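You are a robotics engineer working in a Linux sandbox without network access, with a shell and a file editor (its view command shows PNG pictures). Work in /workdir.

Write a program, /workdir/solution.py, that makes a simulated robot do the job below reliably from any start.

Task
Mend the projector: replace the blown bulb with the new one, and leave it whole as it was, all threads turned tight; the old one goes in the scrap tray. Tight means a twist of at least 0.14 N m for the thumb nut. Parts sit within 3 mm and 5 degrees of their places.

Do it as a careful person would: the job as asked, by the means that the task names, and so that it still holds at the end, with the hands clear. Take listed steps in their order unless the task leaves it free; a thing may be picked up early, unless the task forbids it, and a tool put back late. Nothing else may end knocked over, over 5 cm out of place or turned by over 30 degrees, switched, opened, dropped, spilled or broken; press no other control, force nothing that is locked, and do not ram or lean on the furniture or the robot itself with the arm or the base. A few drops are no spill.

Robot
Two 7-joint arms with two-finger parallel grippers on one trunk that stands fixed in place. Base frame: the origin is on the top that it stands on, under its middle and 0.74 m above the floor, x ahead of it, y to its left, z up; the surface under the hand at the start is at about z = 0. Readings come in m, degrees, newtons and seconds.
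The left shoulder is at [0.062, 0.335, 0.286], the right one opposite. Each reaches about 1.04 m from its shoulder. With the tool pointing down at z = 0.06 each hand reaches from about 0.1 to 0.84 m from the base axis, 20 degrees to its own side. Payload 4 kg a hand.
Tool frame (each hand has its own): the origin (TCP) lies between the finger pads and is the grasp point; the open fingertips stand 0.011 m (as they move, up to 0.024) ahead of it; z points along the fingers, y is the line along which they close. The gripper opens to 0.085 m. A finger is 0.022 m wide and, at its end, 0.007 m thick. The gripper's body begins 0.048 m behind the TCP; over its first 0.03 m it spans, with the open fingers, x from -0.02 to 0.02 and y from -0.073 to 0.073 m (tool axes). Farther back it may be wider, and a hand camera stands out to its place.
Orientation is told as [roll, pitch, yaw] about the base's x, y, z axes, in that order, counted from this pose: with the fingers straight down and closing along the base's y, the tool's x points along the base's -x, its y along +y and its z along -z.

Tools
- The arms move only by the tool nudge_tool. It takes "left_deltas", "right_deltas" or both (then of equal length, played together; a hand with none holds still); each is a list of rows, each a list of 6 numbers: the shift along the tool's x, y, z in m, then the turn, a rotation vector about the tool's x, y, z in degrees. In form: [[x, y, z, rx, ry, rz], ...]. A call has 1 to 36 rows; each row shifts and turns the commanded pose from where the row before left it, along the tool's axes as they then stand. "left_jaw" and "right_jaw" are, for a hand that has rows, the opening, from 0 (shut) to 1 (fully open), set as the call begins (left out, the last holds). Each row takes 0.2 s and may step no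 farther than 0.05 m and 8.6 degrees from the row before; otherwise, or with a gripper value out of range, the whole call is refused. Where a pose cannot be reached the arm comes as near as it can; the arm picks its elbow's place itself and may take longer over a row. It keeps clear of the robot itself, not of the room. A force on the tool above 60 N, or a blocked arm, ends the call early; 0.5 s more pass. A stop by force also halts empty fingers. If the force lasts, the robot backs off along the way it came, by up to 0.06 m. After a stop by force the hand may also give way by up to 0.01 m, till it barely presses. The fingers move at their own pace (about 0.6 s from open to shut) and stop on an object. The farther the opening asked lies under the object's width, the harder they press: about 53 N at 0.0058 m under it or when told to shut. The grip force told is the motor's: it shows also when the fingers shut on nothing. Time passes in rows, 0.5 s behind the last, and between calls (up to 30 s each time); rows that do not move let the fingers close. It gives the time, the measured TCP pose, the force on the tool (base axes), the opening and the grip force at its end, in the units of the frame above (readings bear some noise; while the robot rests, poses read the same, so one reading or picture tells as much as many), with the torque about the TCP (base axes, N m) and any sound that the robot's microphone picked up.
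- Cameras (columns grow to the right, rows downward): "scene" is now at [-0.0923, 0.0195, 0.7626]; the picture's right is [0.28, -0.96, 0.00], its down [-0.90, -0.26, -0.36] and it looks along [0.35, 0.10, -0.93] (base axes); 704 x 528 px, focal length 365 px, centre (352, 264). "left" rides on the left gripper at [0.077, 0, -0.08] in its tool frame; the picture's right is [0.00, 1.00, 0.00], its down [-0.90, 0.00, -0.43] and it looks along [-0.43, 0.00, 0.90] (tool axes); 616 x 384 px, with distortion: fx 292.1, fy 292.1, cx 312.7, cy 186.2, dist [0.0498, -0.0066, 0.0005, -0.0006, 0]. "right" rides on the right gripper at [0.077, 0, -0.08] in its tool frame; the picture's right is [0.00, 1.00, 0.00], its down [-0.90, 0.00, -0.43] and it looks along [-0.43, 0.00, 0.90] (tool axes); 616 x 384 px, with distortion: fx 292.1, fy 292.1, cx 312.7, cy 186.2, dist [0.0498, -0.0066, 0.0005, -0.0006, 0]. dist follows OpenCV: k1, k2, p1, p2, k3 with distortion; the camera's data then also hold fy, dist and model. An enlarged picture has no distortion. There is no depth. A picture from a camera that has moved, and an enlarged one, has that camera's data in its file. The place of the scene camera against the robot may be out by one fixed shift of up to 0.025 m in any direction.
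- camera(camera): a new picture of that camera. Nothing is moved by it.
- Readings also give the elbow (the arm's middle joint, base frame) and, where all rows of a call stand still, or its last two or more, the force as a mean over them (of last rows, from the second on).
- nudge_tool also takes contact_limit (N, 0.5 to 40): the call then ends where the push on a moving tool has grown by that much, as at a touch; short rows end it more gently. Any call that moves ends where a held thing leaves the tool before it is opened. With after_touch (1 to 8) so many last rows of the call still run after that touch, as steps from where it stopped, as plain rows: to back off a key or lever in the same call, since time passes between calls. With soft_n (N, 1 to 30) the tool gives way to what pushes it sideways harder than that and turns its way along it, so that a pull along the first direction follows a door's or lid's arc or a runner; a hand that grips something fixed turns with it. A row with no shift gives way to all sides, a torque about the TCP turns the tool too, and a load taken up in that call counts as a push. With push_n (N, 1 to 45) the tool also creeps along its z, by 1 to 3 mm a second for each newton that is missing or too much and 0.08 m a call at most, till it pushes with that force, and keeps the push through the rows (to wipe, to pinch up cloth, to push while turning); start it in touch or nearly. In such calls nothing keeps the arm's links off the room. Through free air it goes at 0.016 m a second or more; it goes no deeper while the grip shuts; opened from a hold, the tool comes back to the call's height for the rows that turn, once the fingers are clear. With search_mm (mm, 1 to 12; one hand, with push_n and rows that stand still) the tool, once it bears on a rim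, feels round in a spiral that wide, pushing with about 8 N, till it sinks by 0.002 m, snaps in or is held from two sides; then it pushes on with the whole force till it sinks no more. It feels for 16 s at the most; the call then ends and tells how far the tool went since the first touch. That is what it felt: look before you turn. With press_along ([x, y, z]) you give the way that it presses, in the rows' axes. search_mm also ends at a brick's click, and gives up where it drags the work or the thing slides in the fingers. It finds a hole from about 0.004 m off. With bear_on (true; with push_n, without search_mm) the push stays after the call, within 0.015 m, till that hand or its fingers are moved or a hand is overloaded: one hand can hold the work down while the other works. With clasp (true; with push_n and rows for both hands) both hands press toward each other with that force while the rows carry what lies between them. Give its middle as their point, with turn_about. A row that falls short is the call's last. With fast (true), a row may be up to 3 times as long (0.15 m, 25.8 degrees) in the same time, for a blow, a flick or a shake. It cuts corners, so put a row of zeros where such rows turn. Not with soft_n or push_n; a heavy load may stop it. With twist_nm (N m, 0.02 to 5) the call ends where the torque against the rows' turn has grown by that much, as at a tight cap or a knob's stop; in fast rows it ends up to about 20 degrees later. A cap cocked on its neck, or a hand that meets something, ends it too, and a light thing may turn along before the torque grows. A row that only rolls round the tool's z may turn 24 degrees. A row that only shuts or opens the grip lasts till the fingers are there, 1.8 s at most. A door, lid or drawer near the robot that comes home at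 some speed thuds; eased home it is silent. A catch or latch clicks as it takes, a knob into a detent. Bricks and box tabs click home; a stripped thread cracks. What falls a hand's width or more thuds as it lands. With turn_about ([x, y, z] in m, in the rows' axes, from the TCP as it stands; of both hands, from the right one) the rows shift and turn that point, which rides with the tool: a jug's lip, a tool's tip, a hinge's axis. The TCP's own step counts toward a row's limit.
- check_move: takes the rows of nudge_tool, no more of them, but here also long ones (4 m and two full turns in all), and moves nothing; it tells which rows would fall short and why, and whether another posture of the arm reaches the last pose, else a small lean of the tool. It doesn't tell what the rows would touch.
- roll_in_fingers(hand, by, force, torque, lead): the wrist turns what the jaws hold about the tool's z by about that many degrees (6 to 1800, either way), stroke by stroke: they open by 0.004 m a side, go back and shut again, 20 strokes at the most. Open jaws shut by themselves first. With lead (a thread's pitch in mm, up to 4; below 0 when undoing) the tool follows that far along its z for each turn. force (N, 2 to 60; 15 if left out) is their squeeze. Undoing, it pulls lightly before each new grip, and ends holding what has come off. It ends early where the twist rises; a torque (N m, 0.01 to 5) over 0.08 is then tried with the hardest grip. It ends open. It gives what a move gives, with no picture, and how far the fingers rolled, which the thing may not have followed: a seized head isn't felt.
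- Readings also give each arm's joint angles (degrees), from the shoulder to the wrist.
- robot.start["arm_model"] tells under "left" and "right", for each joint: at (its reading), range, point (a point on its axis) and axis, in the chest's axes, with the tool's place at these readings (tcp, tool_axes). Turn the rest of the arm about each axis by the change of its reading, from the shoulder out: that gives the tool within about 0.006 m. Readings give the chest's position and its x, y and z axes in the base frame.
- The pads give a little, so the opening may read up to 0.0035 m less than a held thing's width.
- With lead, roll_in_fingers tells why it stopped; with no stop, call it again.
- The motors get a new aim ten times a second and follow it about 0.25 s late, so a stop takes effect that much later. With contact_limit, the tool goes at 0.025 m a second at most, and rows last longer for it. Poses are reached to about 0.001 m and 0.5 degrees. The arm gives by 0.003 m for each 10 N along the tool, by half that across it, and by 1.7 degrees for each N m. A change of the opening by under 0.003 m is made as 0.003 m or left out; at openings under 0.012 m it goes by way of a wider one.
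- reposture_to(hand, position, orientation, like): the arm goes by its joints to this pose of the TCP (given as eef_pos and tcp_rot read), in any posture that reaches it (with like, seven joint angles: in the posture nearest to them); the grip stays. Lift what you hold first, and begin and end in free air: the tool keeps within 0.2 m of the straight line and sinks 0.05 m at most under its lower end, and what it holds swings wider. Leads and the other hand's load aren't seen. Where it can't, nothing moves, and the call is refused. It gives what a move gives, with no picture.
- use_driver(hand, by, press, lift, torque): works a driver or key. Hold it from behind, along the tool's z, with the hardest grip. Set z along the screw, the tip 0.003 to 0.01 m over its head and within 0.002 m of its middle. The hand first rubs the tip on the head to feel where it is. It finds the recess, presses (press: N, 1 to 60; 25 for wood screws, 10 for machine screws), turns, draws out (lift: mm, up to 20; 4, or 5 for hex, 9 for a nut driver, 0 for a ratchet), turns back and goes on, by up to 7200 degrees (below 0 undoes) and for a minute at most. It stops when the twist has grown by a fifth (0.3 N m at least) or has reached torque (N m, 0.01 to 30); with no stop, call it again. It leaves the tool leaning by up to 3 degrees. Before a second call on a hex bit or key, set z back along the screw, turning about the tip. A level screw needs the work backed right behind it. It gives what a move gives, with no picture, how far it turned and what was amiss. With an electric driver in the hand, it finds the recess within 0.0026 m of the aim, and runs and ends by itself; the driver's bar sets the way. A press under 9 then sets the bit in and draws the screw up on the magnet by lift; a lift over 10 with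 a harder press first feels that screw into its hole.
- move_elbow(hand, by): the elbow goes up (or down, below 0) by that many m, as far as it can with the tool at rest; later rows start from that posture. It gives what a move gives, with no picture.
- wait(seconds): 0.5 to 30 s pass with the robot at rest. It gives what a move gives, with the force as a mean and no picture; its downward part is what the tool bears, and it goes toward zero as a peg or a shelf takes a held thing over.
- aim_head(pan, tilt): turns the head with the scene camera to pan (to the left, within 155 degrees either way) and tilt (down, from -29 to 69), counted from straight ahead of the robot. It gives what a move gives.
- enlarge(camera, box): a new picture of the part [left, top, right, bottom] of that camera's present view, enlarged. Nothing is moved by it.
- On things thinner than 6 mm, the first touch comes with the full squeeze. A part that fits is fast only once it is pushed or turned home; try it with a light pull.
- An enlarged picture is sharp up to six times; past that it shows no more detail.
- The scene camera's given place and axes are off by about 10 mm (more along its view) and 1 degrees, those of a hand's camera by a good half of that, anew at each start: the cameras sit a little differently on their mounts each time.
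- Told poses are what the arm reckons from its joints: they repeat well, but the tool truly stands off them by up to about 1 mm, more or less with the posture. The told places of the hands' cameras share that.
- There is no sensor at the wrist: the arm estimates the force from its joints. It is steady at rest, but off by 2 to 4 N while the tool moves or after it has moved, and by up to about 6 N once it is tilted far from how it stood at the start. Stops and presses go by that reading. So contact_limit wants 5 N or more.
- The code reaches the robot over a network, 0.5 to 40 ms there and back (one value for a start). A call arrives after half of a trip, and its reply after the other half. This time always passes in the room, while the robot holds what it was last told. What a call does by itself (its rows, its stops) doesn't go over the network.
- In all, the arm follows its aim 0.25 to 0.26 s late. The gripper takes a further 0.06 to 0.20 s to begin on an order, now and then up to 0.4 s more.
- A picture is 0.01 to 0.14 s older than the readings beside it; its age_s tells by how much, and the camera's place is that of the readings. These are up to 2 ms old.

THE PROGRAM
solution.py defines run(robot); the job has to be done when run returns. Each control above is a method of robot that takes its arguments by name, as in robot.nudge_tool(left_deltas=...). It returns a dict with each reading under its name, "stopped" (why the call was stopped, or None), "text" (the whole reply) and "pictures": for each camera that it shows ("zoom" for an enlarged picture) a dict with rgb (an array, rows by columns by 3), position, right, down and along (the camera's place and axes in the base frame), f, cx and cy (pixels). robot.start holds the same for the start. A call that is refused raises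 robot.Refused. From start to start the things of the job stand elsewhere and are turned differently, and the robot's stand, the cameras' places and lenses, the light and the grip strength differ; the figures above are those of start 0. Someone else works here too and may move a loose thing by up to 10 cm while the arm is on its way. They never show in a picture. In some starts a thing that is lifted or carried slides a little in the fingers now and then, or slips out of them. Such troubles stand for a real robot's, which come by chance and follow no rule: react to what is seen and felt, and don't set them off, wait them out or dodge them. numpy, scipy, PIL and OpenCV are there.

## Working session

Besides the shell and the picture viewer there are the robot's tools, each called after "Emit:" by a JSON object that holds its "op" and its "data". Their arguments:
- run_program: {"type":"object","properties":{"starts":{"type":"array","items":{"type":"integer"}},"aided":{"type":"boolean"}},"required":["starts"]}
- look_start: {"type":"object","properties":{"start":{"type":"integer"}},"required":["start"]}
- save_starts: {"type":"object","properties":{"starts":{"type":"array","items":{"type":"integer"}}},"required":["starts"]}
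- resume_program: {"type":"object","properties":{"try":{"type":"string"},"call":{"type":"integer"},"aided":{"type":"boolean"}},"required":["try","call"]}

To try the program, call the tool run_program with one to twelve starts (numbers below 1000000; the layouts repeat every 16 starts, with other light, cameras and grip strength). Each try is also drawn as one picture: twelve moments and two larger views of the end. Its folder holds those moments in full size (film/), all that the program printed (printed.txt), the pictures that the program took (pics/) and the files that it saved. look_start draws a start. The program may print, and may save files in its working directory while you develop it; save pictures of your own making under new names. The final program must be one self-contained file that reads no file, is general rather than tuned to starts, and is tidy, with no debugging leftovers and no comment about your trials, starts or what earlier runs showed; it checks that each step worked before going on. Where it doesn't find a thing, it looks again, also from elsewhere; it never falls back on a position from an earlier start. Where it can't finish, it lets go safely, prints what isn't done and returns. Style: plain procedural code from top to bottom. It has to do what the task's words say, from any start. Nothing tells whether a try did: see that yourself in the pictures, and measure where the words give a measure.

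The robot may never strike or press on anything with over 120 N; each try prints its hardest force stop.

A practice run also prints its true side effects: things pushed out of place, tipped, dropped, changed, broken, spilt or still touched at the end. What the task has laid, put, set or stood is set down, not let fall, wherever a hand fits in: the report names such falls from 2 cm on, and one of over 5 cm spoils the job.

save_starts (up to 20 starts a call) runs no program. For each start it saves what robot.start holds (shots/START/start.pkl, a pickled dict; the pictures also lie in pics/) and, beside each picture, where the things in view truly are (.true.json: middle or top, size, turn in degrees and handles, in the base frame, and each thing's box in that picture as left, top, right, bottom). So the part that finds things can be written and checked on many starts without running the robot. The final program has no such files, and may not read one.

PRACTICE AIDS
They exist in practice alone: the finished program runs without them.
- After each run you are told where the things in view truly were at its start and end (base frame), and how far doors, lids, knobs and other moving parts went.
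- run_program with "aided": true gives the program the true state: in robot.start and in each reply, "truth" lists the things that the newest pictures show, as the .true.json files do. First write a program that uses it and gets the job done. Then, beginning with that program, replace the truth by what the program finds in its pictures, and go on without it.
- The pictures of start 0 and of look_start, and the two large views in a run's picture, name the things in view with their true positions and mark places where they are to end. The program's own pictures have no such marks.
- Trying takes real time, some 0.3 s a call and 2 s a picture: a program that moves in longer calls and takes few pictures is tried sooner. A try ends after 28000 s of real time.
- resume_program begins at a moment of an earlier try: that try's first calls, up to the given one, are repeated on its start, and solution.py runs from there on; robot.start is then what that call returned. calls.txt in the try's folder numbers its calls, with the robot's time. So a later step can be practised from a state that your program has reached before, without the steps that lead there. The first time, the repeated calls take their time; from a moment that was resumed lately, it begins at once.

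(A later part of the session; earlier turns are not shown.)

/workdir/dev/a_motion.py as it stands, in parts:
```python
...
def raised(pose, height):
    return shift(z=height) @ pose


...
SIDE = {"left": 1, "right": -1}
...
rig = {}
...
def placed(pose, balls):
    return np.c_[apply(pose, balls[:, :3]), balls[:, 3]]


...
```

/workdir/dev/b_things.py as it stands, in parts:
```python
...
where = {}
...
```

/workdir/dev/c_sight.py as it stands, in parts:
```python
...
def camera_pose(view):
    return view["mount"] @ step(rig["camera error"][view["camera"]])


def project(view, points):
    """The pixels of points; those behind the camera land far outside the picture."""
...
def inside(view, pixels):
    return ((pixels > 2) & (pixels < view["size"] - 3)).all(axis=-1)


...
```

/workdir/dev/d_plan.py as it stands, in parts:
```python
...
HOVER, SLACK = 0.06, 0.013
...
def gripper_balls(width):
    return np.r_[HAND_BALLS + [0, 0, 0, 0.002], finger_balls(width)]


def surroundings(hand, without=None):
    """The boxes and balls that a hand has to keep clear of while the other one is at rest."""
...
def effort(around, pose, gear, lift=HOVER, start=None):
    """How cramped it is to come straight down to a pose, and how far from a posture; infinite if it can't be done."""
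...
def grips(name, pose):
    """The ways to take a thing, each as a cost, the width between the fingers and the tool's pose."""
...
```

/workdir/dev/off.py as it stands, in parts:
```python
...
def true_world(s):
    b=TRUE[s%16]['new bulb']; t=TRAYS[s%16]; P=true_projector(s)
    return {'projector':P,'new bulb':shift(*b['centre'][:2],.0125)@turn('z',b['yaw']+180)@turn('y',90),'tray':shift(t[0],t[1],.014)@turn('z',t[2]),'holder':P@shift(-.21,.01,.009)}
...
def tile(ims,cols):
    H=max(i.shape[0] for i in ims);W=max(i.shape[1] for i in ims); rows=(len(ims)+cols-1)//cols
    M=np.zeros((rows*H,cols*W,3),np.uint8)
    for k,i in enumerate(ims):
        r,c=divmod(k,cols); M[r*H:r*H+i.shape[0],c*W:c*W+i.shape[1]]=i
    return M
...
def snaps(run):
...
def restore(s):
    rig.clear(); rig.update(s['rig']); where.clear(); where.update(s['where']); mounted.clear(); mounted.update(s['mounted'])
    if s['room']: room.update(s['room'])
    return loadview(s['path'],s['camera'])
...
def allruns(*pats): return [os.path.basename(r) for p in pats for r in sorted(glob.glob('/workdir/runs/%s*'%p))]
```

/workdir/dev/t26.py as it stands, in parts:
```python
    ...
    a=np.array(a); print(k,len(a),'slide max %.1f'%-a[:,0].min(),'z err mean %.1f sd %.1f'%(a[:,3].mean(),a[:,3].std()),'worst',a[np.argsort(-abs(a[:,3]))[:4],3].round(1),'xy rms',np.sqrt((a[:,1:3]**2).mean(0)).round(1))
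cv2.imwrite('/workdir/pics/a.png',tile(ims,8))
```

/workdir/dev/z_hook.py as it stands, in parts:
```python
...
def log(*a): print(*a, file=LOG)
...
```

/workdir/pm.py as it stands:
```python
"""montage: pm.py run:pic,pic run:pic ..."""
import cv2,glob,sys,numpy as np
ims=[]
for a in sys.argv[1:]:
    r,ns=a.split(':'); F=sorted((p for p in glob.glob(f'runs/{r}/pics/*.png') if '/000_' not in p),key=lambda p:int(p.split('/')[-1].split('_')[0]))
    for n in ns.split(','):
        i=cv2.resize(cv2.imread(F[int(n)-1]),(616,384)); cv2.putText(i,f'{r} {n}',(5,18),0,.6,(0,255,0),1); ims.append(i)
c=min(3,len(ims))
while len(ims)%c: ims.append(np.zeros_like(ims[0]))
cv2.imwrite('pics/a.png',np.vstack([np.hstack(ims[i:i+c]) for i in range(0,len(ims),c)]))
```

Emit:
{"op": "run_program", "data": {"starts": [64,65,66,67,68,70,71,72,73,74,76,78], "aided": true}}

```text
start 64: the program ran to its end; ended at 218 s after 110 calls; force stops 0; side effects: none; picture: runs/019_start64/film.png
truly, at the start (base frame, m): lamp hood middle [0.15, -0.035, 0.113], turned -90.0 degrees; new bulb middle [0.045, -0.24, 0.013], turned 155.0 degrees; thumb nut middle [0.13, 0.01, 0.155], turned -90.0 degrees; thumb nut middle [0.17, -0.08, 0.155], turned -90.0 degrees; proj scrap top [0.249, 0.281, 0.004], turned -81.0 degrees; leaflet middle [0.405, -0.066, 0.133], turned -97.0 degrees; slide projector middle [0.15, 0.014, 0.08], turned -90.0 degrees; scrap tray middle [0.249, 0.281, 0.014], turned -81.0 degrees
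truly, at the end (base frame, m): lamp hood middle [0.15, -0.035, 0.113], turned -90.0 degrees; new bulb middle [0.045, -0.24, 0.013], turned 155.0 degrees; thumb nut middle [0.13, 0.01, 0.155], turned -90.0 degrees; thumb nut middle [0.17, -0.08, 0.155], turned -90.0 degrees; proj scrap top [0.249, 0.281, 0.004], turned -81.0 degrees
Trouble: it found no way there; nothing moved
Trouble: it found no way there; nothing moved
Trouble: it found no way there; nothing moved
Trouble: it found no way there; nothing moved
Trouble: it found no way there; nothing moved
Trouble: it found no way there; nothing moved
Trouble: it found no way there; nothing moved
Trouble: it found no way there; nothing moved
Not done: stand the new bulb up; take the front nut off; take the rear nut off; take the hood off; lay the old bulb in the tray; push the new bulb in; put the hood on; screw the front nut tight; screw the rear nut tight; see that the old bulb is still in the tray

start 65: the program ran to its end; ended at 1219 s after 595 calls; force stops 0; side effects: none; picture: runs/019_start65/film.png
truly, at the start (base frame, m): lamp hood middle [0.15, 0.135, 0.113], turned 90.0 degrees; new bulb middle [0.283, 0.121, 0.013], turned -54.0 degrees; thumb nut middle [0.17, 0.09, 0.155], turned 90.0 degrees; thumb nut middle [0.13, 0.18, 0.155], turned 90.0 degrees; proj scrap top [0.161, -0.178, 0.004], turned 95.0 degrees; slide projector middle [0.15, 0.086, 0.08], turned 90.0 degrees; scrap tray middle [0.161, -0.178, 0.014], turned 95.0 degrees
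truly, at the end (base frame, m): lamp hood middle [0.15, 0.136, 0.113], turned 90.0 degrees; new bulb middle [0.15, 0.143, 0.108], turned 124.0 degrees; thumb nut middle [0.17, 0.09, 0.155], turned 68.0 degrees; thumb nut middle [0.13, 0.18, 0.155], turned 8.0 degrees; blown bulb middle [0.173, -0.168, 0.017], turned -70.0 degrees; proj scrap top [0.161, -0.178, 0.004], turned 95.0 degrees
The projector is mended.

start 66: the program ran to its end; ended at 1197 s after 573 calls; force stops 0; side effects: none; picture: runs/019_start66/film.png
truly, at the start (base frame, m): lamp hood middle [0.15, 0.135, 0.113], turned 90.0 degrees; new bulb middle [0.3, 0.177, 0.013], turned 114.0 degrees; thumb nut middle [0.17, 0.09, 0.155], turned 90.0 degrees; thumb nut middle [0.13, 0.18, 0.155], turned 90.0 degrees; proj scrap top [0.064, -0.166, 0.004], turned 99.0 degrees; slide projector middle [0.15, 0.086, 0.08], turned 90.0 degrees
truly, at the end (base frame, m): lamp hood middle [0.151, 0.136, 0.113], turned 90.0 degrees; new bulb middle [0.15, 0.143, 0.108], turned 96.0 degrees; thumb nut middle [0.17, 0.09, 0.155], turned 31.0 degrees; thumb nut middle [0.13, 0.18, 0.155], turned 13.0 degrees; blown bulb middle [0.075, -0.166, 0.017], turned -90.0 degrees; proj scrap top [0.064, -0.166, 0.004], turned 99.0 degrees
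The projector is mended.

start 67: the program ran to its end; ended at 2475 s after 1051 calls; force stops 0; side effects: none; picture: runs/019_start67/film.png
truly, at the start (base frame, m): lamp hood middle [0.15, -0.035, 0.113], turned -90.0 degrees; new bulb middle [0.234, -0.215, 0.013], turned -104.0 degrees; thumb nut middle [0.13, 0.01, 0.155], turned -90.0 degrees; thumb nut middle [0.17, -0.08, 0.155], turned -90.0 degrees; proj scrap top [0.276, 0.303, 0.004], turned -79.0 degrees; leaflet middle [0.431, -0.133, 0.133], turned -103.0 degrees
truly, at the end (base frame, m): lamp hood middle [0.15, -0.034, 0.113], turned -90.0 degrees; thumb nut middle [0.13, 0.01, 0.155], turned 54.0 degrees; thumb nut middle [0.329, 0.127, 0.008], turned 65.0 degrees; blown bulb middle [0.273, 0.28, 0.017], turned 169.0 degrees; proj scrap top [0.276, 0.303, 0.004], turned -79.0 degrees
Trouble: the left hand stopped: stopped (left hand): the held thing left the tool; the commanded pose is now the measured one
Trouble: the rear nut doesn't stay in its place
Trouble: the rear nut stands -6 mm off its place
Trouble: the left hand stopped: stopped in row 8 (left hand): the held thing left the tool; the commanded pose is now the measured one
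Trouble: the rear nut stands -6 mm off its place
Trouble: the rear nut isn't on its post
Trouble: no hand has room to move the rear nut
Trouble: the rear nut stands -6 mm off its place
Not done: screw the rear nut tight; see that the old bulb is still in the tray

start 68: the program ran to its end; ended at 1387 s after 607 calls; force stops 0; side effects: none; picture: runs/019_start68/film.png
truly, at the start (base frame, m): lamp hood middle [0.15, -0.035, 0.113], turned -90.0 degrees; new bulb middle [0.004, -0.144, 0.013], turned 100.0 degrees; thumb nut middle [0.13, 0.01, 0.155], turned -90.0 degrees; thumb nut middle [0.17, -0.08, 0.155], turned -90.0 degrees; proj scrap top [0.211, 0.302, 0.004], turned -66.0 degrees; leaflet middle [0.482, -0.09, 0.133], turned -109.0 degrees; slide projector middle [0.15, 0.014, 0.08], turned -90.0 degrees
truly, at the end (base frame, m): lamp hood middle [0.151, -0.035, 0.113], turned -90.0 degrees; new bulb middle [0.15, -0.043, 0.108], turned 105.0 degrees; thumb nut middle [0.13, 0.01, 0.155], turned 88.0 degrees; thumb nut middle [0.17, -0.08, 0.155], turned -113.0 degrees; blown bulb middle [0.225, 0.29, 0.017], turned 52.0 degrees; proj scrap top [0.211, 0.302, 0.004], turned -66.0 degrees
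Trouble: the fingers closed to 16.4 mm on the rear nut
The projector is mended.

start 70: the program ran to its end; ended at 1332 s after 582 calls; force stops 0; side effects: none; picture: runs/019_start70/film.png
truly, at the start (base frame, m): lamp hood middle [0.15, -0.035, 0.113], turned -90.0 degrees; new bulb middle [0.273, -0.112, 0.013], turned 177.0 degrees; thumb nut middle [0.13, 0.01, 0.155], turned -90.0 degrees; thumb nut middle [0.17, -0.08, 0.155], turned -90.0 degrees; proj scrap top [0.307, 0.287, 0.004], turned -82.0 degrees; leaflet middle [0.475, -0.151, 0.133], turned -79.0 degrees; slide projector middle [0.15, 0.014, 0.08], turned -90.0 degrees
truly, at the end (base frame, m): lamp hood middle [0.149, -0.034, 0.113], turned -90.0 degrees; new bulb middle [0.15, -0.043, 0.108], turned -77.0 degrees; thumb nut middle [0.13, 0.01, 0.155], turned -178.0 degrees; thumb nut middle [0.169, -0.08, 0.155], turned -144.0 degrees; blown bulb middle [0.302, 0.26, 0.017], turned 169.0 degrees; proj scrap top [0.307, 0.287, 0.004], turned -82.0 degrees
Trouble: no hand has room to move the new bulb
The projector is mended.

start 71: the program ran to its end; ended at 1337 s after 616 calls; force stops 0; side effects: none; picture: runs/019_start71/film.png
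truly, at the start (base frame, m): lamp hood middle [0.2, -0.015, 0.113], turned 90.0 degrees; new bulb middle [0.109, 0.146, 0.013], turned 90.0 degrees; thumb nut middle [0.22, -0.06, 0.155], turned 90.0 degrees; thumb nut middle [0.18, 0.03, 0.155], turned 90.0 degrees; proj scrap top [0.271, -0.322, 0.004], turned 96.0 degrees; scrap tray middle [0.271, -0.322, 0.014], turned 96.0 degrees; slide projector middle [0.2, -0.064, 0.08], turned 90.0 degrees; bulb holder middle [0.21, 0.195, 0.009], turned 90.0 degrees
truly, at the end (base frame, m): lamp hood middle [0.2, -0.015, 0.113], turned 90.0 degrees; thumb nut middle [0.22, -0.06, 0.155], turned -88.0 degrees; thumb nut middle [0.18, 0.03, 0.155], turned -19.0 degrees; blown bulb middle [0.281, -0.315, 0.017], turned -49.0 degrees; proj scrap top [0.271, -0.322, 0.004], turned 96.0 degrees
Trouble: the front nut stands 8 mm off its place
Trouble: the left hand stopped: stopped (left hand): the held thing left the tool; the commanded pose is now the measured one
The projector is mended.

start 72: the program ran to its end; ended at 1263 s after 618 calls; force stops 0; side effects: none; picture: runs/019_start72/film.png
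truly, at the start (base frame, m): lamp hood middle [0.2, 0.185, 0.113], turned 90.0 degrees; new bulb middle [0.319, 0.08, 0.013], turned -147.0 degrees; thumb nut middle [0.22, 0.14, 0.155], turned 90.0 degrees; thumb nut middle [0.18, 0.23, 0.155], turned 90.0 degrees; proj scrap top [0.23, -0.156, 0.004], turned 116.0 degrees; slide projector middle [0.2, 0.136, 0.08], turned 90.0 degrees; scrap tray middle [0.23, -0.156, 0.014], turned 116.0 degrees
truly, at the end (base frame, m): lamp hood middle [0.2, 0.186, 0.113], turned 90.0 degrees; new bulb middle [0.199, 0.193, 0.108], turned -168.0 degrees; thumb nut middle [0.22, 0.14, 0.155], turned 51.0 degrees; thumb nut middle [0.179, 0.23, 0.155], turned 38.0 degrees; blown bulb middle [0.248, -0.158, 0.017], turned 90.0 degrees; proj scrap top [0.23, -0.156, 0.004], turned 116.0 degrees
The projector is mended.

start 73: the program ran to its end; ended at 961 s after 462 calls; force stops 0; side effects: none; picture: runs/019_start73/film.png
truly, at the start (base frame, m): lamp hood middle [0.2, 0.185, 0.113], turned 90.0 degrees; new bulb middle [0.29, 0.315, 0.013], turned -13.0 degrees; thumb nut middle [0.22, 0.14, 0.155], turned 90.0 degrees; thumb nut middle [0.18, 0.23, 0.155], turned 90.0 degrees; proj scrap top [0.272, -0.173, 0.004], turned 87.0 degrees; slide projector middle [0.2, 0.136, 0.08], turned 90.0 degrees; bulb holder middle [0.21, 0.395, 0.009], turned 90.0 degrees
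truly, at the end (base frame, m): 
Trouble: the left hand stopped: stopped in row 6 (left hand): the held thing left the tool; the commanded pose is now the measured one
Trouble: the right hand stopped: stopped (right hand): the held thing left the tool; the commanded pose is now the measured one
Trouble: the fingers closed to 15.7 mm on the front nut
Trouble: the fingers closed to 15.7 mm on the front nut
Trouble: the fingers closed to 15.7 mm on the front nut
Trouble: the fingers closed to 15.7 mm on the front nut
Trouble: the fingers closed to 16.1 mm on the front nut
Trouble: the fingers closed to 16.1 mm on the front nut
Trouble: the fingers closed to 16.1 mm on the front nut
Not done: screw the front nut tight; screw the rear nut tight; see that the old bulb is still in the tray

start 74: the program ran to its end; ended at 1229 s after 564 calls; force stops 0; side effects: none; picture: runs/019_start74/film.png
truly, at the start (base frame, m): lamp hood middle [0.2, 0.135, 0.113], turned 90.0 degrees; new bulb middle [0.071, 0.206, 0.013], turned -44.0 degrees; thumb nut middle [0.22, 0.09, 0.155], turned 90.0 degrees; thumb nut middle [0.18, 0.18, 0.155], turned 90.0 degrees; proj scrap top [0.125, -0.179, 0.004], turned 117.0 degrees; slide projector middle [0.2, 0.086, 0.08], turned 90.0 degrees; bulb holder middle [0.21, 0.345, 0.009], turned 90.0 degrees
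truly, at the end (base frame, m): lamp hood middle [0.201, 0.134, 0.113], turned 90.0 degrees; new bulb middle [0.2, 0.143, 0.108], turned 151.0 degrees; thumb nut middle [0.22, 0.09, 0.155], turned -79.0 degrees; thumb nut middle [0.18, 0.18, 0.155], turned 57.0 degrees; blown bulb middle [0.138, -0.17, 0.017], turned -68.0 degrees; proj scrap top [0.125, -0.179, 0.004], turned 117.0 degrees
The projector is mended.

start 76: the program ran to its end; ended at 1322 s after 576 calls; force stops 0; side effects: none; picture: runs/019_start76/film.png
truly, at the start (base frame, m): lamp hood middle [0.15, -0.035, 0.113], turned -90.0 degrees; new bulb middle [0.126, -0.183, 0.013], turned 13.0 degrees; thumb nut middle [0.13, 0.01, 0.155], turned -90.0 degrees; thumb nut middle [0.17, -0.08, 0.155], turned -90.0 degrees; proj scrap top [0.202, 0.254, 0.004], turned -93.0 degrees; leaflet middle [0.47, 0.09, 0.133], turned -86.0 degrees; slide projector middle [0.15, 0.014, 0.08], turned -90.0 degrees; bulb holder middle [0.14, -0.245, 0.009], turned -90.0 degrees
truly, at the end (base frame, m): lamp hood middle [0.15, -0.034, 0.113], turned -90.0 degrees; new bulb middle [0.15, -0.043, 0.108], turned 81.0 degrees; thumb nut middle [0.13, 0.01, 0.155], turned -35.0 degrees; thumb nut middle [0.17, -0.08, 0.155], turned 95.0 degrees; blown bulb middle [0.21, 0.242, 0.017], turned 30.0 degrees; proj scrap top [0.202, 0.254, 0.004], turned -93.0 degrees
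The projector is mended.

start 78: the program ran to its end; ended at 1248 s after 600 calls; force stops 0; side effects: none; picture: runs/019_start78/film.png
truly, at the start (base frame, m): lamp hood middle [0.15, 0.135, 0.113], turned 90.0 degrees; new bulb middle [0.286, 0.324, 0.013], turned -83.0 degrees; thumb nut middle [0.17, 0.09, 0.155], turned 90.0 degrees; thumb nut middle [0.13, 0.18, 0.155], turned 90.0 degrees; proj scrap top [0.228, -0.203, 0.004], turned 64.0 degrees
truly, at the end (base frame, m): lamp hood middle [0.149, 0.135, 0.113], turned 91.0 degrees; new bulb middle [0.148, 0.142, 0.108], turned 144.0 degrees; thumb nut middle [0.169, 0.09, 0.155], turned 91.0 degrees; thumb nut middle [0.128, 0.179, 0.155], turned 19.0 degrees; blown bulb middle [0.243, -0.189, 0.016], turned 149.0 degrees; proj scrap top [0.228, -0.203, 0.004], turned 64.0 degrees
Trouble: the left hand stopped: stopped in row 17 (left hand): the held thing left the tool; the commanded pose is now the measured one
The projector is mended.
```

```bash
cd /workdir; cat > lg.sh <<'E'
#!/bin/bash
# lg.sh run pattern before after
grep -n -B${3:-3} -A${4:-3} -E "$2" runs/$1/log.txt | sed -E 's/ q\[[^]]*\]//; s/; the commanded pose is now.*//; s/  +/ /g' | cut -c1-${W:-190}
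E
chmod +x lg.sh; grep -n -A60 "STEP stand_up" runs/019_start64/log.txt | cut -c1-250 | grep -v -E "TRUE|pic " | head -42; grep -h PROBE runs/019_*/log.txt | awk '{printf "%s ",$6}'; echo; grep -h pull_tight runs/019_*/log.txt | grep -v -E "set_jaws|true_up" | sed -E 's/.*\] (STOP|) ?//' | sed -E 's/rolled: ([0-9]+).0/rolled: N/' | sort | uniq -c | cut -c1-250
```

```text
104:=== STEP stand_up new bulb
105- 100.3 stand_up>pick_up>reach>travel l [132.0, 127.9, 403.7] [0.0, -17.1, 109.6] F[0, -2, 0] M-0.21 w85.1 g0 q[35, 0, -34, 92, 0, 106, 1]  
106- 103.7 stand_up>pick_up>reach>travel l [121.8, -35.2, 292.0] [4.7, -6.6, 40.9] F[0, 0, -2] M-0.05 w85.1 g0 q[80, 15, -3, 92, 4, 80, 55]  
107- 107.2 stand_up>pick_up>reach>travel l [41.0, -165.1, 161.6] [0.7, -5.0, -29.0] F[-1, 2, -2] M-0.01 w85.1 g0 q[93, 32, -3, 91, 8, 56, 109]  
108- 109.0 stand_up>pick_up>reach>travel l [49.0, -202.9, 66.0] [-4.6, -12.5, -21.4] F[-1, 0, -2] M-0.05 w85.1 g0 q[96, 42, -2, 96, 21, 36, 88]  
109-REFUSED stand_up>pick_up>reach>travel reposture_to {'hand': 'left', 'position': [0.0446, -0.2363, 0.0931], 'orientation': [-10.35, -14.77, -21.58], 'like': [97.9, 39.6, 0.0, 95.4, 21.7, 33.0, 88.0]} it found no way there; nothing moved
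110-!!! TROUBLE it found no way there; nothing moved
111- 110.5 recover l [49.1, -202.9, 66.1] [-4.7, -12.5, -21.4] F[-1, 0, -2] M-0.03 w85.1 g0 q[96, 42, -2, 96, 21, 36, 88]  
112- 115.9 recover l [48.3, -203.0, 187.0] [-4.7, -12.5, -21.4] F[-1, 0, 0] M0.03 w85.1 g0 q[93, 32, -7, 89, 18, 54, 93]  
113- 120.5 stand_up>pick_up>reach>travel l [47.8, -158.0, 157.2] [2.3, -7.8, -12.3] F[0, 1, -2] M-0.11 w85.1 g0 q[92, 34, -7, 90, 14, 59, 87]  
114- 122.3 stand_up>pick_up>reach>travel l [49.1, -203.0, 65.8] [-4.3, -12.4, -21.2] F[-1, -1, -3] M0.03 w85.1 g0 q[95, 42, -3, 96, 22, 37, 87]  
115-REFUSED stand_up>pick_up>reach>travel reposture_to {'hand': 'left', 'position': [0.0446, -0.2363, 0.0931], 'orientation': [-10.35, -14.77, -21.58], 'like': [97.9, 39.6, 0.0, 95.4, 21.7, 33.0, 88.0]} it found no way there; nothing moved
116-!!! TROUBLE it found no way there; nothing moved
117- 123.9 recover l [49.1, -202.9, 66.2] [-4.3, -12.4, -21.2] F[-1, -1, -3] M0.04 w85.1 g0 q[95, 42, -3, 96, 22, 37, 87]  
118- 129.2 recover l [48.6, -202.3, 186.5] [-4.4, -12.5, -21.1] F[-1, 0, -2] M-0.11 w85.1 g0 q[94, 32, -6, 88, 18, 54, 93]  
119- 134.5 stand_up>pick_up>reach>travel l [49.0, -202.4, 66.1] [-4.2, -12.9, -21.2] F[-2, -1, -1] M0.11 w85.1 g0 q[96, 42, -2, 96, 22, 37, 87]  
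120-REFUSED stand_up>pick_up>reach>travel reposture_to {'hand': 'left', 'position': [0.0446, -0.2363, 0.0931], 'orientation': [-10.35, -14.77, -21.58], 'like': [97.9, 39.6, 0.0, 95.4, 21.7, 33.0, 88.0]} it found no way there; nothing moved
121-!!! TROUBLE it found no way there; nothing moved
122- 136.1 recover l [49.0, -202.8, 66.2] [-4.4, -12.5, -21.2] F[-1, -1, -3] M0.01 w85.1 g0 q[96, 42, -3, 96, 22, 37, 87]  
123- 141.4 recover l [48.9, -202.7, 187.1] [-4.5, -12.5, -21.1] F[-2, -1, -2] M0.07 w85.1 g0 q[94, 32, -6, 89, 18, 54, 94]  
124- 146.4 stand_up>pick_up>reach>travel l [41.2, -164.9, 161.7] [0.2, -5.2, -29.1] F[-1, 0, 0] M-0.11 w85.1 g0 q[93, 32, -3, 92, 8, 55, 109]  
125- 148.2 stand_up>pick_up>reach>travel l [49.2, -203.1, 65.6] [-4.4, -12.4, -21.2] F[0, -1, -2] M0.13 w85.1 g0 q[96, 42, -2, 96, 21, 37, 88]  
126-REFUSED stand_up>pick_up>reach>travel reposture_to {'hand': 'left', 'position': [0.0446, -0.2363, 0.0931], 'orientation': [-10.35, -14.77, -21.58], 'like': [97.9, 39.6, 0.0, 95.4, 21.7, 33.0, 88.0]} it found no way there; nothing moved
127-!!! TROUBLE it found no way there; nothing moved
128- 149.8 recover l [49.2, -203.2, 66.1] [-4.5, -12.4, -21.2] F[0, -1, -2] M0.13 w85.1 g0 q[96, 42, -2, 96, 21, 37, 88]  
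129- 155.1 recover l [48.4, -202.7, 186.6] [-4.5, -12.4, -21.2] F[-1, 0, -1] M0.21 w85.1 g0 q[93, 32, -7, 89, 18, 54, 93]  
130- 160.4 stand_up>pick_up>reach>travel l [49.1, -202.5, 65.9] [-4.4, -12.9, -21.3] F[1, 0, 0] M0.03 w85.1 g0 q[96, 42, -3, 96, 23, 37, 86]  
131-REFUSED stand_up>pick_up>reach>travel reposture_to {'hand': 'left', 'position': [0.0446, -0.2363, 0.0931], 'orientation': [-10.35, -14.77, -21.58], 'like': [97.9, 39.6, 0.0, 95.4, 21.7, 33.0, 88.0]} it found no way there; nothing moved
132-!!! TROUBLE it found no way there; nothing moved
133- 161.9 recover l [49.2, -202.7, 66.2] [-4.4, -12.9, -21.3] F[1, 0, 0] M0.02 w85.1 g0 q[96, 42, -3, 96, 23, 37, 86]  
134- 167.3 recover l [49.5, -203.2, 186.4] [-4.5, -12.9, -21.2] F[-1, -1, 0] M-0.08 w85.1 g0 q[94, 32, -6, 89, 18, 54, 93]  
135- 172.6 stand_up>pick_up>reach>travel l [49.1, -202.3, 65.8] [-4.3, -12.9, -21.3] F[-1, 1, -3] M0.02 w85.1 g0 q[96, 42, -2, 96, 22, 37, 87]  
136-REFUSED stand_up>pick_up>reach>travel reposture_to {'hand': 'left', 'position': [0.0446, -0.2363, 0.0931], 'orientation': [-10.35, -14.77, -21.58], 'like': [97.9, 39.6, 0.0, 95.4, 21.7, 33.0, 88.0]} it found no way there; nothing moved
137-!!! TROUBLE it found no way there; nothing moved
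138- 174.1 recover l [48.7, -202.6, 66.3] [-4.4, -12.9, -21.3] F[-1, 1, -3] M0.02 w85.1 g0 q[96, 42, -2, 96, 22, 37, 87]  
139- 179.5 recover l [49.5, -202.6, 186.2] [-4.5, -12.9, -21.2] F[-2, 0, -2] M0.07 w85.1 g0 q[94, 32, -6, 89, 18, 54, 93]  
140- 184.2 stand_up>pick_up>reach>travel l [49.4, -158.4, 158.1] [2.5, -8.1, -12.1] F[-1, 0, -2] M0.39 w85.1 g0 q[93, 34, -6, 90, 14, 59, 87]  
141- 186.1 stand_up>pick_up>reach>travel l [49.4, -202.2, 66.0] [-4.6, -12.7, -21.1] F[0, -2, -2] M-0.10 w85.1 g0 q[96, 42, -2, 96, 22, 36, 87]  
142-REFUSED stand_up>pick_up>reach>travel reposture_to {'hand': 'left', 'position': [0.0446, -0.2363, 0.0931], 'orientation': [-10.35, -14.77, -21.58], 'like': [97.9, 39.6, 0.0, 95.4, 21.7, 33.0, 88.0]} it found no way there; nothing moved
143-!!! TROUBLE it found no way there; nothing moved
144- 187.7 recover l [49.4, -202.2, 66.3] [-4.6, -12.7, -21.0] F[0, -1, -2] M-0.10 w85.1 g0 q[96, 42, -2, 96, 22, 36, 87]  
145- 193.0 recover l [48.7, -202.8, 186.9] [-4.7, -12.8, -21.0] F[1, -1, -2] M0.06 w85.1 g0 q[94, 31, -6, 89, 18, 54, 93]  
5.0 1.0 0.0 8.0 1.0 3.0 13.0 1.0 4.0 0.0 0.0 1.0 11.0 2.0 4.0 1.0 2.0 0.0 4.0 
     11 fingers rolled: N ; strokes: 1
      3 fingers rolled: N ; strokes: 2
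     39 the twist at the wrist rose to the torque asked for fingers rolled: N ; strokes: 2
```

```bash
cd /workdir && grep -A16 "STEP stand_up" runs/018_start48/log.txt | grep -v -E "TRUE|pic " | cut -c1-200 | head -14; cat > dev/t27.py <<'E'
for f in ('a_motion','b_things','c_sight','d_plan','e_job','off'): exec(open('/workdir/dev/'+f+'.py').read())
S=snaps('019_start64'); s=S[-1]; restore(s); name='new bulb'; print({k:v[:3,3].round(3).tolist() for k,v in where.items()}); where.setdefault(name,true_world(0)[name]); print(where[name][:3,3])
rig['failed postures']={h:[] for h in SIDE}
o=[]
for hand in SIDE:
    ar=surroundings(hand,name)
    for c,w,tool in grips(name,where[name]):
        g=gripper_balls(w+SLACK); e=effort(ar,tool,g)
        if e<np.inf:
            gs=[]
            for h in (0,.06):
                B=placed(raised(tool,h),g); d=(cdist(B[:,:3],ar['balls'][:,:3])-ar['balls'][:,3]-B[:,3:]); i,j=np.unravel_index(d.argmin(),d.shape); gs.append('%.0f(b%d/%d)'%(d.min()*1e3,i,j))
            o.append((c+e,hand,w,Rotation.from_matrix(tool[:3,:3]@np.diag([-1.,1,-1])).as_euler('xyz',degrees=True).round(),gs))
for x in sorted(o,key=lambda x:x[0])[:14]: print('%.1f'%x[0],*x[1:])
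print(len(o))
E
python dev/t27.py; python pm.py 019_start64:1,2,3
```

```text
=== STEP stand_up new bulb
  92.8 stand_up>pick_up>reach>travel l [130.4, 105.1, 410.6] [0.0, -15.0, 107.2] F[3, 0, 0] M0.26 w85.1 g0 q[62, 0, -11, 89, 0, 106, 0]  
  96.1 stand_up>pick_up>reach>travel l [120.0, -49.1, 275.5] [3.9, -5.6, 43.0] F[-1, 0, 1] M0.11 w85.1 g0 q[79, 17, -5, 93, 4, 77, 52]  
  99.5 stand_up>pick_up>reach>travel l [55.3, -157.7, 127.6] [-1.1, -4.1, -22.7] F[1, -1, 1] M0.03 w85.1 g0 q[91, 34, -3, 96, 7, 48, 105]  
REFUSED stand_up>pick_up>reach>travel reposture_to {'hand': 'left', 'position': [0.0388, -0.2439, 0.0931], 'orientation': [-10.35, -14.77, -27.35], 'like': [97.5, 39.9, 0.0, 94.9, 19.4, 31.7, 95.8]} i
!!! TROUBLE it found no way there; nothing moved
 101.0 recover l [55.6, -157.8, 128.0] [-1.1, -4.1, -22.6] F[1, -1, 1] M0.02 w85.1 g0 q[90, 34, -3, 96, 7, 48, 105]  
 106.4 recover l [55.6, -158.1, 248.6] [-1.1, -4.1, -22.6] F[2, -2, 0] M-0.16 w85.1 g0 q[90, 25, -4, 85, 6, 67, 107]  
 112.6 stand_up>pick_up>reach>travel l [92.9, -118.2, 227.1] [5.3, -7.8, -11.1] F[1, 1, 1] M0.03 w85.1 g0 q[90, 26, -2, 89, 10, 70, 95]  
 115.1 stand_up>pick_up>reach>travel l [42.6, -210.2, 65.2] [-4.9, -12.0, -27.0] F[0, -2, 1] M0.23 w85.1 g0 q[96, 42, -3, 96, 20, 35, 94]  
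 116.1 stand_up>pick_up>reach>travel l [38.4, -243.8, 93.2] [-10.2, -14.6, -27.5] F[2, -1, -1] M-0.04 w85.1 g0 q[96, 40, -3, 95, 22, 32, 94]  
 117.2 stand_up>pick_up>reach>set_jaws l [39.2, -243.7, 93.0] [-10.2, -14.6, -27.5] F[2, -2, 0] M-0.05 w37.8 g0 q[96, 40, -3, 95, 22, 32, 94]  
      sight new bulb moved [ 0.  11.7  6.  -5.4  0.   0. ] like 0.58
 118.3 stand_up>pick_up>reach>true_up l [49.4, -236.5, 92.7] [-10.2, -14.6, -21.9] F[0, 0, 0] M-0.11 w37.8 g0 q[97, 40, 0, 95, 21, 33, 90]  
{'projector': [0.154, -0.006, -0.0], 'tray': [0.251, 0.285, 0.014], 'holder': [0.136, -0.244, 0.009]}
[ 0.045  -0.24    0.0125]
2.1 left 0.025 [-10. -15. -22.] ['4(b31/24)', '5(b31/26)']
2.5 left 0.06 [   0.  -20. -115.] ['11(b4/27)', '11(b4/29)']
2.6 left 0.06 [   0.  -25. -115.] ['17(b14/22)', '17(b14/24)']
2.7 left 0.06 [ 0. 40. 65.] ['17(b6/27)', '18(b6/29)']
2.9 left 0.06 [ 0. 35. 65.] ['7(b6/27)', '8(b6/29)']
3.3 left 0.06 [   0.  -15. -115.] ['2(b4/27)', '2(b4/29)']
6
```

View /workdir/runs/019_start64/film.png

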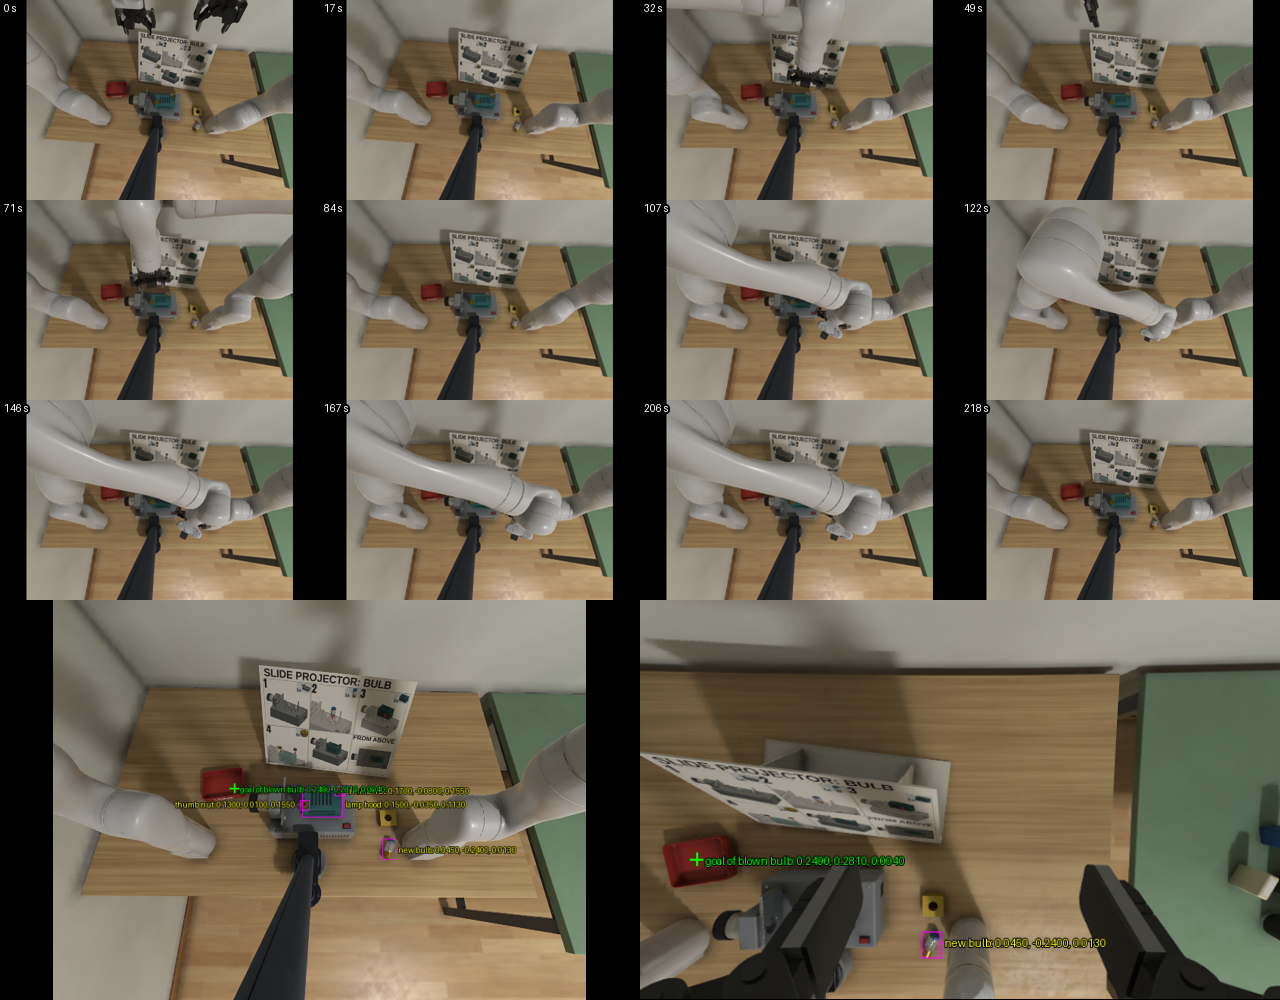

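```bash
cd /workdir && for s in 67 68 71 73 78; do echo "--- $s"; W=175 ./lg.sh 019_start$s "left the tool; the commanded|fingers closed to" 2 0 | grep -v -E "^--|pic " | head -9; done
```

```text
--- 67
602-1072.1 screw_on>put_on>pick_up>grasp>set_jaws l [419.0, 192.4, 25.9] [-0.2, 0.1, -120.0] F[-2, -1, 1] M0.22 w21.3 g24 
603-1075.0 screw_on>put_on>pick_up>lift l [419.5, 192.6, 86.0] [-0.2, 0.1, -120.0] F[0, -2, 0] M-0.01 w21.3 g24 
604:1091.7 screw_on>put_on>bring>travel l [390.8, 209.0, 94.4] [2.0, -5.1, -162.5] F[-1, 1, 0] M0.04 w14.8 g0 STOP stopped (left hand): the held thing left the tool
605:!!! TROUBLE the left hand stopped: stopped (left hand): the held thing left the tool
1007-1924.5 screw_on>take_nut_off>comes_off l [169.6, -79.7, 182.7] [0.1, -0.1, -175.1] F[-1, 1, -1] M0.13 w22.0 g41 
1008-1925.2 screw_on>take_nut_off>comes_off l [169.2, -79.9, 180.4] [0.1, -0.1, -175.1] F[-1, 2, 0] M0.11 w22.0 g41 
1009:1927.0 screw_on>take_nut_off>lift l [168.8, -80.2, 215.6] [0.2, -0.1, -175.2] F[-2, 1, -1] M0.09 w0.0 g30 STOP stopped in row 8 (left hand): the held thing left the tool
1010:!!! TROUBLE the left hand stopped: stopped in row 8 (left hand): the held thing left the tool
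--- 68
601-1084.8 screw_on>put_on>pick_up>reach>feel_down r [331.3, 160.7, 26.0] [0.1, -0.1, -135.2] F[-1, -1, 2] M-0.02 w35.3 g0 
602-1085.9 screw_on>put_on>pick_up>grasp>set_jaws r [331.3, 160.6, 25.9] [0.1, -0.1, -135.2] F[0, -1, 2] M0.00 w16.4 g0 
603:!!! TROUBLE the fingers closed to 16.4 mm on the rear nut
--- 71
477- 783.2 recover l [219.8, -58.8, 187.9] [0.2, 0.3, 104.7] F[-1, 0, 0] M0.04 w21.2 g35 
478- 786.1 recover l [219.9, -58.3, 247.8] [0.2, 0.3, 104.7] F[-1, 1, -2] M-0.13 w21.2 g35 
479: 792.5 recover>set_on_table>bring>travel l [333.6, -65.6, 168.1] [1.5, 2.5, 157.3] F[-1, 1, -1] M-0.05 w15.6 g0 STOP stopped (left hand): the held thing left the tool
--- 73
117- 102.6 stand_up>pick_up>reach>feel_down l [290.3, 315.2, 27.4] [-0.2, -45.1, 166.6] F[0, -2, 1] M-0.28 w38.1 g0 
118- 103.7 stand_up>pick_up>grasp>set_jaws l [290.4, 315.2, 27.4] [-0.2, -45.1, 166.6] F[0, -2, 1] M-0.29 w24.8 g24 
119: 105.0 stand_up>pick_up>lift l [290.8, 315.3, 52.5] [-0.2, -44.8, 166.6] F[1, -3, 2] M-0.46 w28.7 g0 STOP stopped in row 6 (left hand): the held thing left the tool
120:!!! TROUBLE the left hand stopped: stopped in row 6 (left hand): the held thing left the tool
485- 723.3 screw_on>put_on>pick_up>grasp>set_jaws r [360.1, 220.6, 26.4] [-0.1, -0.1, 179.9] F[0, 0, 1] M0.16 w21.7 g24 
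486- 726.2 screw_on>put_on>pick_up>lift r [359.9, 219.8, 86.5] [-0.1, -0.1, 179.9] F[1, 0, 0] M-0.09 w21.7 g25 
487: 730.5 screw_on>put_on>bring>travel r [306.6, 206.8, 198.8] [-5.3, 2.3, 168.1] F[-1, 1, 3] M-0.09 w15.7 g0 STOP stopped (right hand): the held thing left the tool
488:!!! TROUBLE the right hand stopped: stopped (right hand): the held thing left the tool
539- 814.7 screw_on>put_on>stand_up>pick_up>reach>feel_down l [367.9, 350.4, 27.8] [0.0, -45.0, 104.4] F[-1, -1, 1] M-0.18 w34.3 g0 
--- 78
418- 641.5 put_on>pick_up>reach>feel_down l [62.5, -169.8, 55.9] [0.0, -15.0, -160.1] F[1, 2, 2] M0.25 w67.1 g0 
419- 642.6 put_on>pick_up>grasp>set_jaws l [62.1, -170.6, 55.9] [0.1, -15.0, -159.7] F[0, 0, 3] M0.16 w53.8 g30 
420: 646.4 put_on>pick_up>lift l [62.0, -170.1, 135.2] [0.0, -15.0, -159.7] F[1, 1, 0] M0.12 w48.0 g0 STOP stopped in row 17 (left hand): the held thing left the tool
421:!!! TROUBLE the left hand stopped: stopped in row 17 (left hand): the held thing left the tool
```

```bash
cd /workdir && sed -n '/STEP screw_on rear/,$p' runs/019_start67/log.txt | grep -E "TROUBLE|TRUE (sight|seek|load)|LOWER|sight rear|seek|CAL|grasp" | grep -v -E "tighten>grasp" | sed -E 's/ q\[[^]]*\]//; s/; the commanded pose is now.*//; s/  +/ /g' | cut -c1-150 | head -70
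```

```text
 CAL left 4 [-1.88 -1.19 1.73 -0.5 0.25 -0.05] [ 0.1492 -0.0346] 89.76
 sight rear nut moved [-1.2 -0.5 0. 0. 0. -0. ] like 0.85
 TRUE sight rear nut true-mine mm [ 0.9 -0.3 0.5] yaw -74.0 tilt 0 mine yaw -60 tilt 0
1072.1 screw_on>put_on>pick_up>grasp>set_jaws l [419.0, 192.4, 25.9] [-0.2, 0.1, -120.0] F[-2, -1, 1] M0.22 w21.3 g24 
!!! TROUBLE the left hand stopped: stopped (left hand): the held thing left the tool
 pic 80 enlarge left screw_on>put_on>stand_up>find>seek>look_closer
 seek rear nut left [0.412 0.153 0.011]
 sight rear nut moved [ 0. -0.2 -3.1 16.1 0. -0. ] like 0.65
 sight rear nut moved [ -0. 0. -1.5 -10.8 0. 0. ] like 0.76
 sight rear nut moved [ 0. 0.4 -0.5 5.6 0. -0. ] like 0.75
1122.0 screw_on>put_on>stand_up>pick_up>grasp>set_jaws l [416.5, 156.5, 29.0] [0.1, -15.0, -147.5] F[-1, 0, 1] M0.11 w22.0 g28 
 LOWER rear nut 0.1
 sight rear nut moved [ 0. -0.4 0.2 3.7 0. -0. ] like 0.75
 TRUE sight rear nut true-mine mm [-3.7 -1.3 -3. ] yaw 146.0 tilt 180 mine yaw 16 tilt 90
 sight rear nut moved [ 0. 3.9 10.2 -71.4 -0. 0. ] like 0.85
 TRUE sight rear nut true-mine mm [ 5. 5.3 -3. ] yaw 146.0 tilt 180 mine yaw 88 tilt 90
 sight rear nut moved [ 0. 5.8 -7.5 23.1 -0. -0. ] like 0.84
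 TRUE sight rear nut true-mine mm [-1.1 -2. -3. ] yaw 146.0 tilt 180 mine yaw 65 tilt 90
 sight rear nut moved [ 0. 1.1 0. 32.2 -0. -0. ] like 0.83
 TRUE sight rear nut true-mine mm [-2.1 -1.5 -3. ] yaw 146.0 tilt 180 mine yaw 32 tilt 90
 sight rear nut moved [ 0. 4.2 9.2 -71.4 0. 0. ] like 0.85
 TRUE sight rear nut true-mine mm [ 3.4 7. -3. ] yaw 146.0 tilt 180 mine yaw 104 tilt 90
 sight rear nut moved [ 0. 5.6 -7.1 12. 0. -0. ] like 0.82
 TRUE sight rear nut true-mine mm [-0.3 -1.3 -3. ] yaw 146.0 tilt 180 mine yaw 92 tilt 90
!!! TROUBLE the rear nut doesn't stay in its place
 sight rear nut moved [ 0. -0.7 -1.9 1.1 -0. -0. ] like 0.79
 TRUE sight rear nut true-mine mm [ 0.4 -3.1 -3. ] yaw 146.0 tilt 180 mine yaw 91 tilt 90
1237.2 screw_on>put_on>stand_up>pick_up>grasp>set_jaws l [415.2, 188.4, 27.3] [-0.1, -0.1, -89.4] F[-1, -1, 0] M0.00 w22.0 g25 
 LOWER rear nut 0.2
 sight rear nut moved [ 0. -0. -0.5 0.1 -0. -0. ] like 0.79
 sight rear nut moved [ 0. 1.7 9.5 64.9 0. -0. ] like 0.85
 sight rear nut moved [ 3.5 -6.9 0.5 100.8 -41.8 -100.8] like 0.86
 sight rear nut moved [-0.6 -2.3 0. 0. 0. 0. ] like 0.79
1321.2 screw_on>put_on>stand_up>pick_up>grasp>set_jaws l [506.1, 248.5, 26.5] [0.0, 0.0, -120.2] F[-2, 0, 0] M0.18 w21.3 g24 
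 LOWER rear nut -0.2
 sight rear nut moved [-1. -0.2 0. 0. 0. -0. ] like 0.81
 TRUE sight rear nut true-mine mm [0.7 1.1 0.5] yaw 75.0 tilt 180 mine yaw -120 tilt 0
 CAL left 4 [-1.88 -1.19 1.73 -0.5 0.25 -0.05] [ 0.149 -0.0347] 89.78
 sight rear nut moved [-0.6 0. 0. 0. 0. -0. ] like 0.81
 TRUE sight rear nut true-mine mm [0.4 0.6 0.5] yaw 75.0 tilt 180 mine yaw -120 tilt 0
1382.8 screw_on>put_on>pick_up>grasp>set_jaws l [480.6, 221.6, 26.0] [0.1, 0.0, -120.1] F[-2, -1, 0] M-0.06 w21.3 g24 
 LOWER rear nut -6.0
!!! TROUBLE the rear nut stands -6 mm off its place
 LOWER rear nut -0.3
 sight rear nut moved [-3.1 -0.6 0. 0. 0. -0. ] like 0.83
 TRUE sight rear nut true-mine mm [ 0.1 -2.2 0.5] yaw 95.0 tilt 180 mine yaw -100 tilt 0
 CAL left 4 [-1.88 -1.19 1.73 -0.5 0.25 -0.05] [ 0.1491 -0.0346] 89.71
 sight rear nut moved [ 4. -0.1 0. 0. 0. -0. ] like 0.82
 TRUE sight rear nut true-mine mm [0.8 1.7 0.5] yaw 95.0 tilt 180 mine yaw -100 tilt 0
1494.8 screw_on>put_on>pick_up>grasp>set_jaws l [329.0, 129.4, 25.9] [0.0, -0.1, -105.0] F[-2, -2, 0] M0.05 w21.7 g24 
 LOWER rear nut 6.2
 LOWER rear nut -4.5
 sight rear nut moved [ 0. 0. 0. 0. 0. -0.] like 0.65
 TRUE sight rear nut true-mine mm [ 1. -0.1 0.5] yaw -44.0 tilt 180 mine yaw 90 tilt 0
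 sight rear nut moved [ 0. 0. 0. 0. 0. -0.] like 0.64
 TRUE sight rear nut true-mine mm [ 0. -0.1 0.5] yaw -1.0 tilt 180 mine yaw 90 tilt 0
1826.1 screw_on>take_nut_off>grasp>set_jaws l [169.3, -80.1, 174.5] [0.2, 0.0, -15.3] F[-3, 0, 0] M-0.04 w21.3 g40 
1835.5 screw_on>take_nut_off>grasp>set_jaws l [169.0, -80.1, 174.9] [0.0, -0.2, -15.3] F[-2, 0, 0] M0.02 w22.0 g40 
1844.6 screw_on>take_nut_off>grasp>set_jaws l [169.1, -79.9, 175.7] [-0.1, 0.1, -15.1] F[-2, -1, 1] M0.02 w22.0 g41 
1853.8 screw_on>take_nut_off>grasp>set_jaws l [168.9, -80.0, 176.1] [0.1, -0.1, -15.1] F[-1, 0, -1] M0.01 w21.3 g41 
1862.9 screw_on>take_nut_off>grasp>set_jaws l [169.5, -79.7, 176.9] [0.1, -0.1, -15.1] F[-1, 0, 0] M0.08 w22.0 g41 
1872.7 screw_on>take_nut_off>grasp>set_jaws l [169.4, -80.3, 177.5] [-0.1, 0.0, -15.2] F[-3, -1, 0] M0.04 w22.0 g41 
1882.1 screw_on>take_nut_off>grasp>set_jaws l [169.3, -80.3, 177.9] [0.0, -0.1, -15.2] F[-2, -1, 1] M0.16 w21.3 g41 
1891.5 screw_on>take_nut_off>grasp>set_jaws l [168.9, -80.1, 178.2] [-0.2, -0.1, -15.3] F[-2, -1, 0] M0.04 w22.0 g40 
1900.6 screw_on>take_nut_off>grasp>set_jaws l [169.2, -80.3, 179.0] [-0.2, 0.0, -15.2] F[-2, 0, 0] M0.11 w22.0 g41 
1909.9 screw_on>take_nut_off>grasp>set_jaws l [169.5, -79.7, 179.2] [0.0, -0.2, -15.3] F[-2, 0, 1] M-0.03 w21.3 g40 
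1919.9 screw_on>take_nut_off>grasp>set_jaws l [168.7, -79.9, 179.9] [-0.2, 0.0, -15.2] F[0, -1, 0] M0.02 w22.0 g41 
!!! TROUBLE the left hand stopped: stopped in row 8 (left hand): the held thing left the tool
 pic 110 enlarge left screw_on>put_on>stand_up>find>seek>look_closer
 seek rear nut left [ 0.138 -0.065 0.159]
```

```bash
cd /workdir && cat > dev/t28.py <<'E'
for f in ('a_motion','b_things','c_sight','d_plan','e_job','off'): exec(open('/workdir/dev/'+f+'.py').read())
G={'up':[],'down':[],'side':[]}
for run in allruns(*sys.argv[1:]):
    k=0
    for s in snaps(run):
        if s['camera']=='scene': continue
        for t in s['truth'] or []:
            if t['name']!='thumb nut' or 'centre' not in t: continue
            g='up' if t['tilt']<30 else 'down' if t['tilt']>150 else 'side'
            if g=='up' and (k>0 or t['centre'][2]>0.02): continue
            v=restore(s); c=np.array(t['centre']); d=np.linalg.norm(camera_pose(v)[:3,3]-c); h=int(0.018*v['focal']/d); u=project(v,c)[0].astype(int)
            if h<26 or not inside(v,u): continue
            k+=g=='up'
            im=cv2.resize(cv2.copyMakeBorder(v['bgr'],400,400,400,400,0)[u[1]+400-h:u[1]+400+h,u[0]+400-h:u[0]+400+h],(180,180),interpolation=cv2.INTER_CUBIC)
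            cv2.putText(im,'%s:%d t%d y%d z%d'%(run[9:],s['n'],t['tilt'],t['yaw'],c[2]*1e3),(3,14),0,.42,(0,255,0),1); G[g].append(im)
print({k:len(v) for k,v in G.items()})
pick=lambda a,n:[a[int(i)] for i in np.linspace(0,len(a)-1,n)]
cv2.imwrite('/workdir/pics/a.png',tile(pick(G['up'],10)+pick(G['down'],20)+pick(G['side'],20),10))
E
python dev/t28.py 019
```

```text
{'up': 11, 'down': 27, 'side': 13}
```

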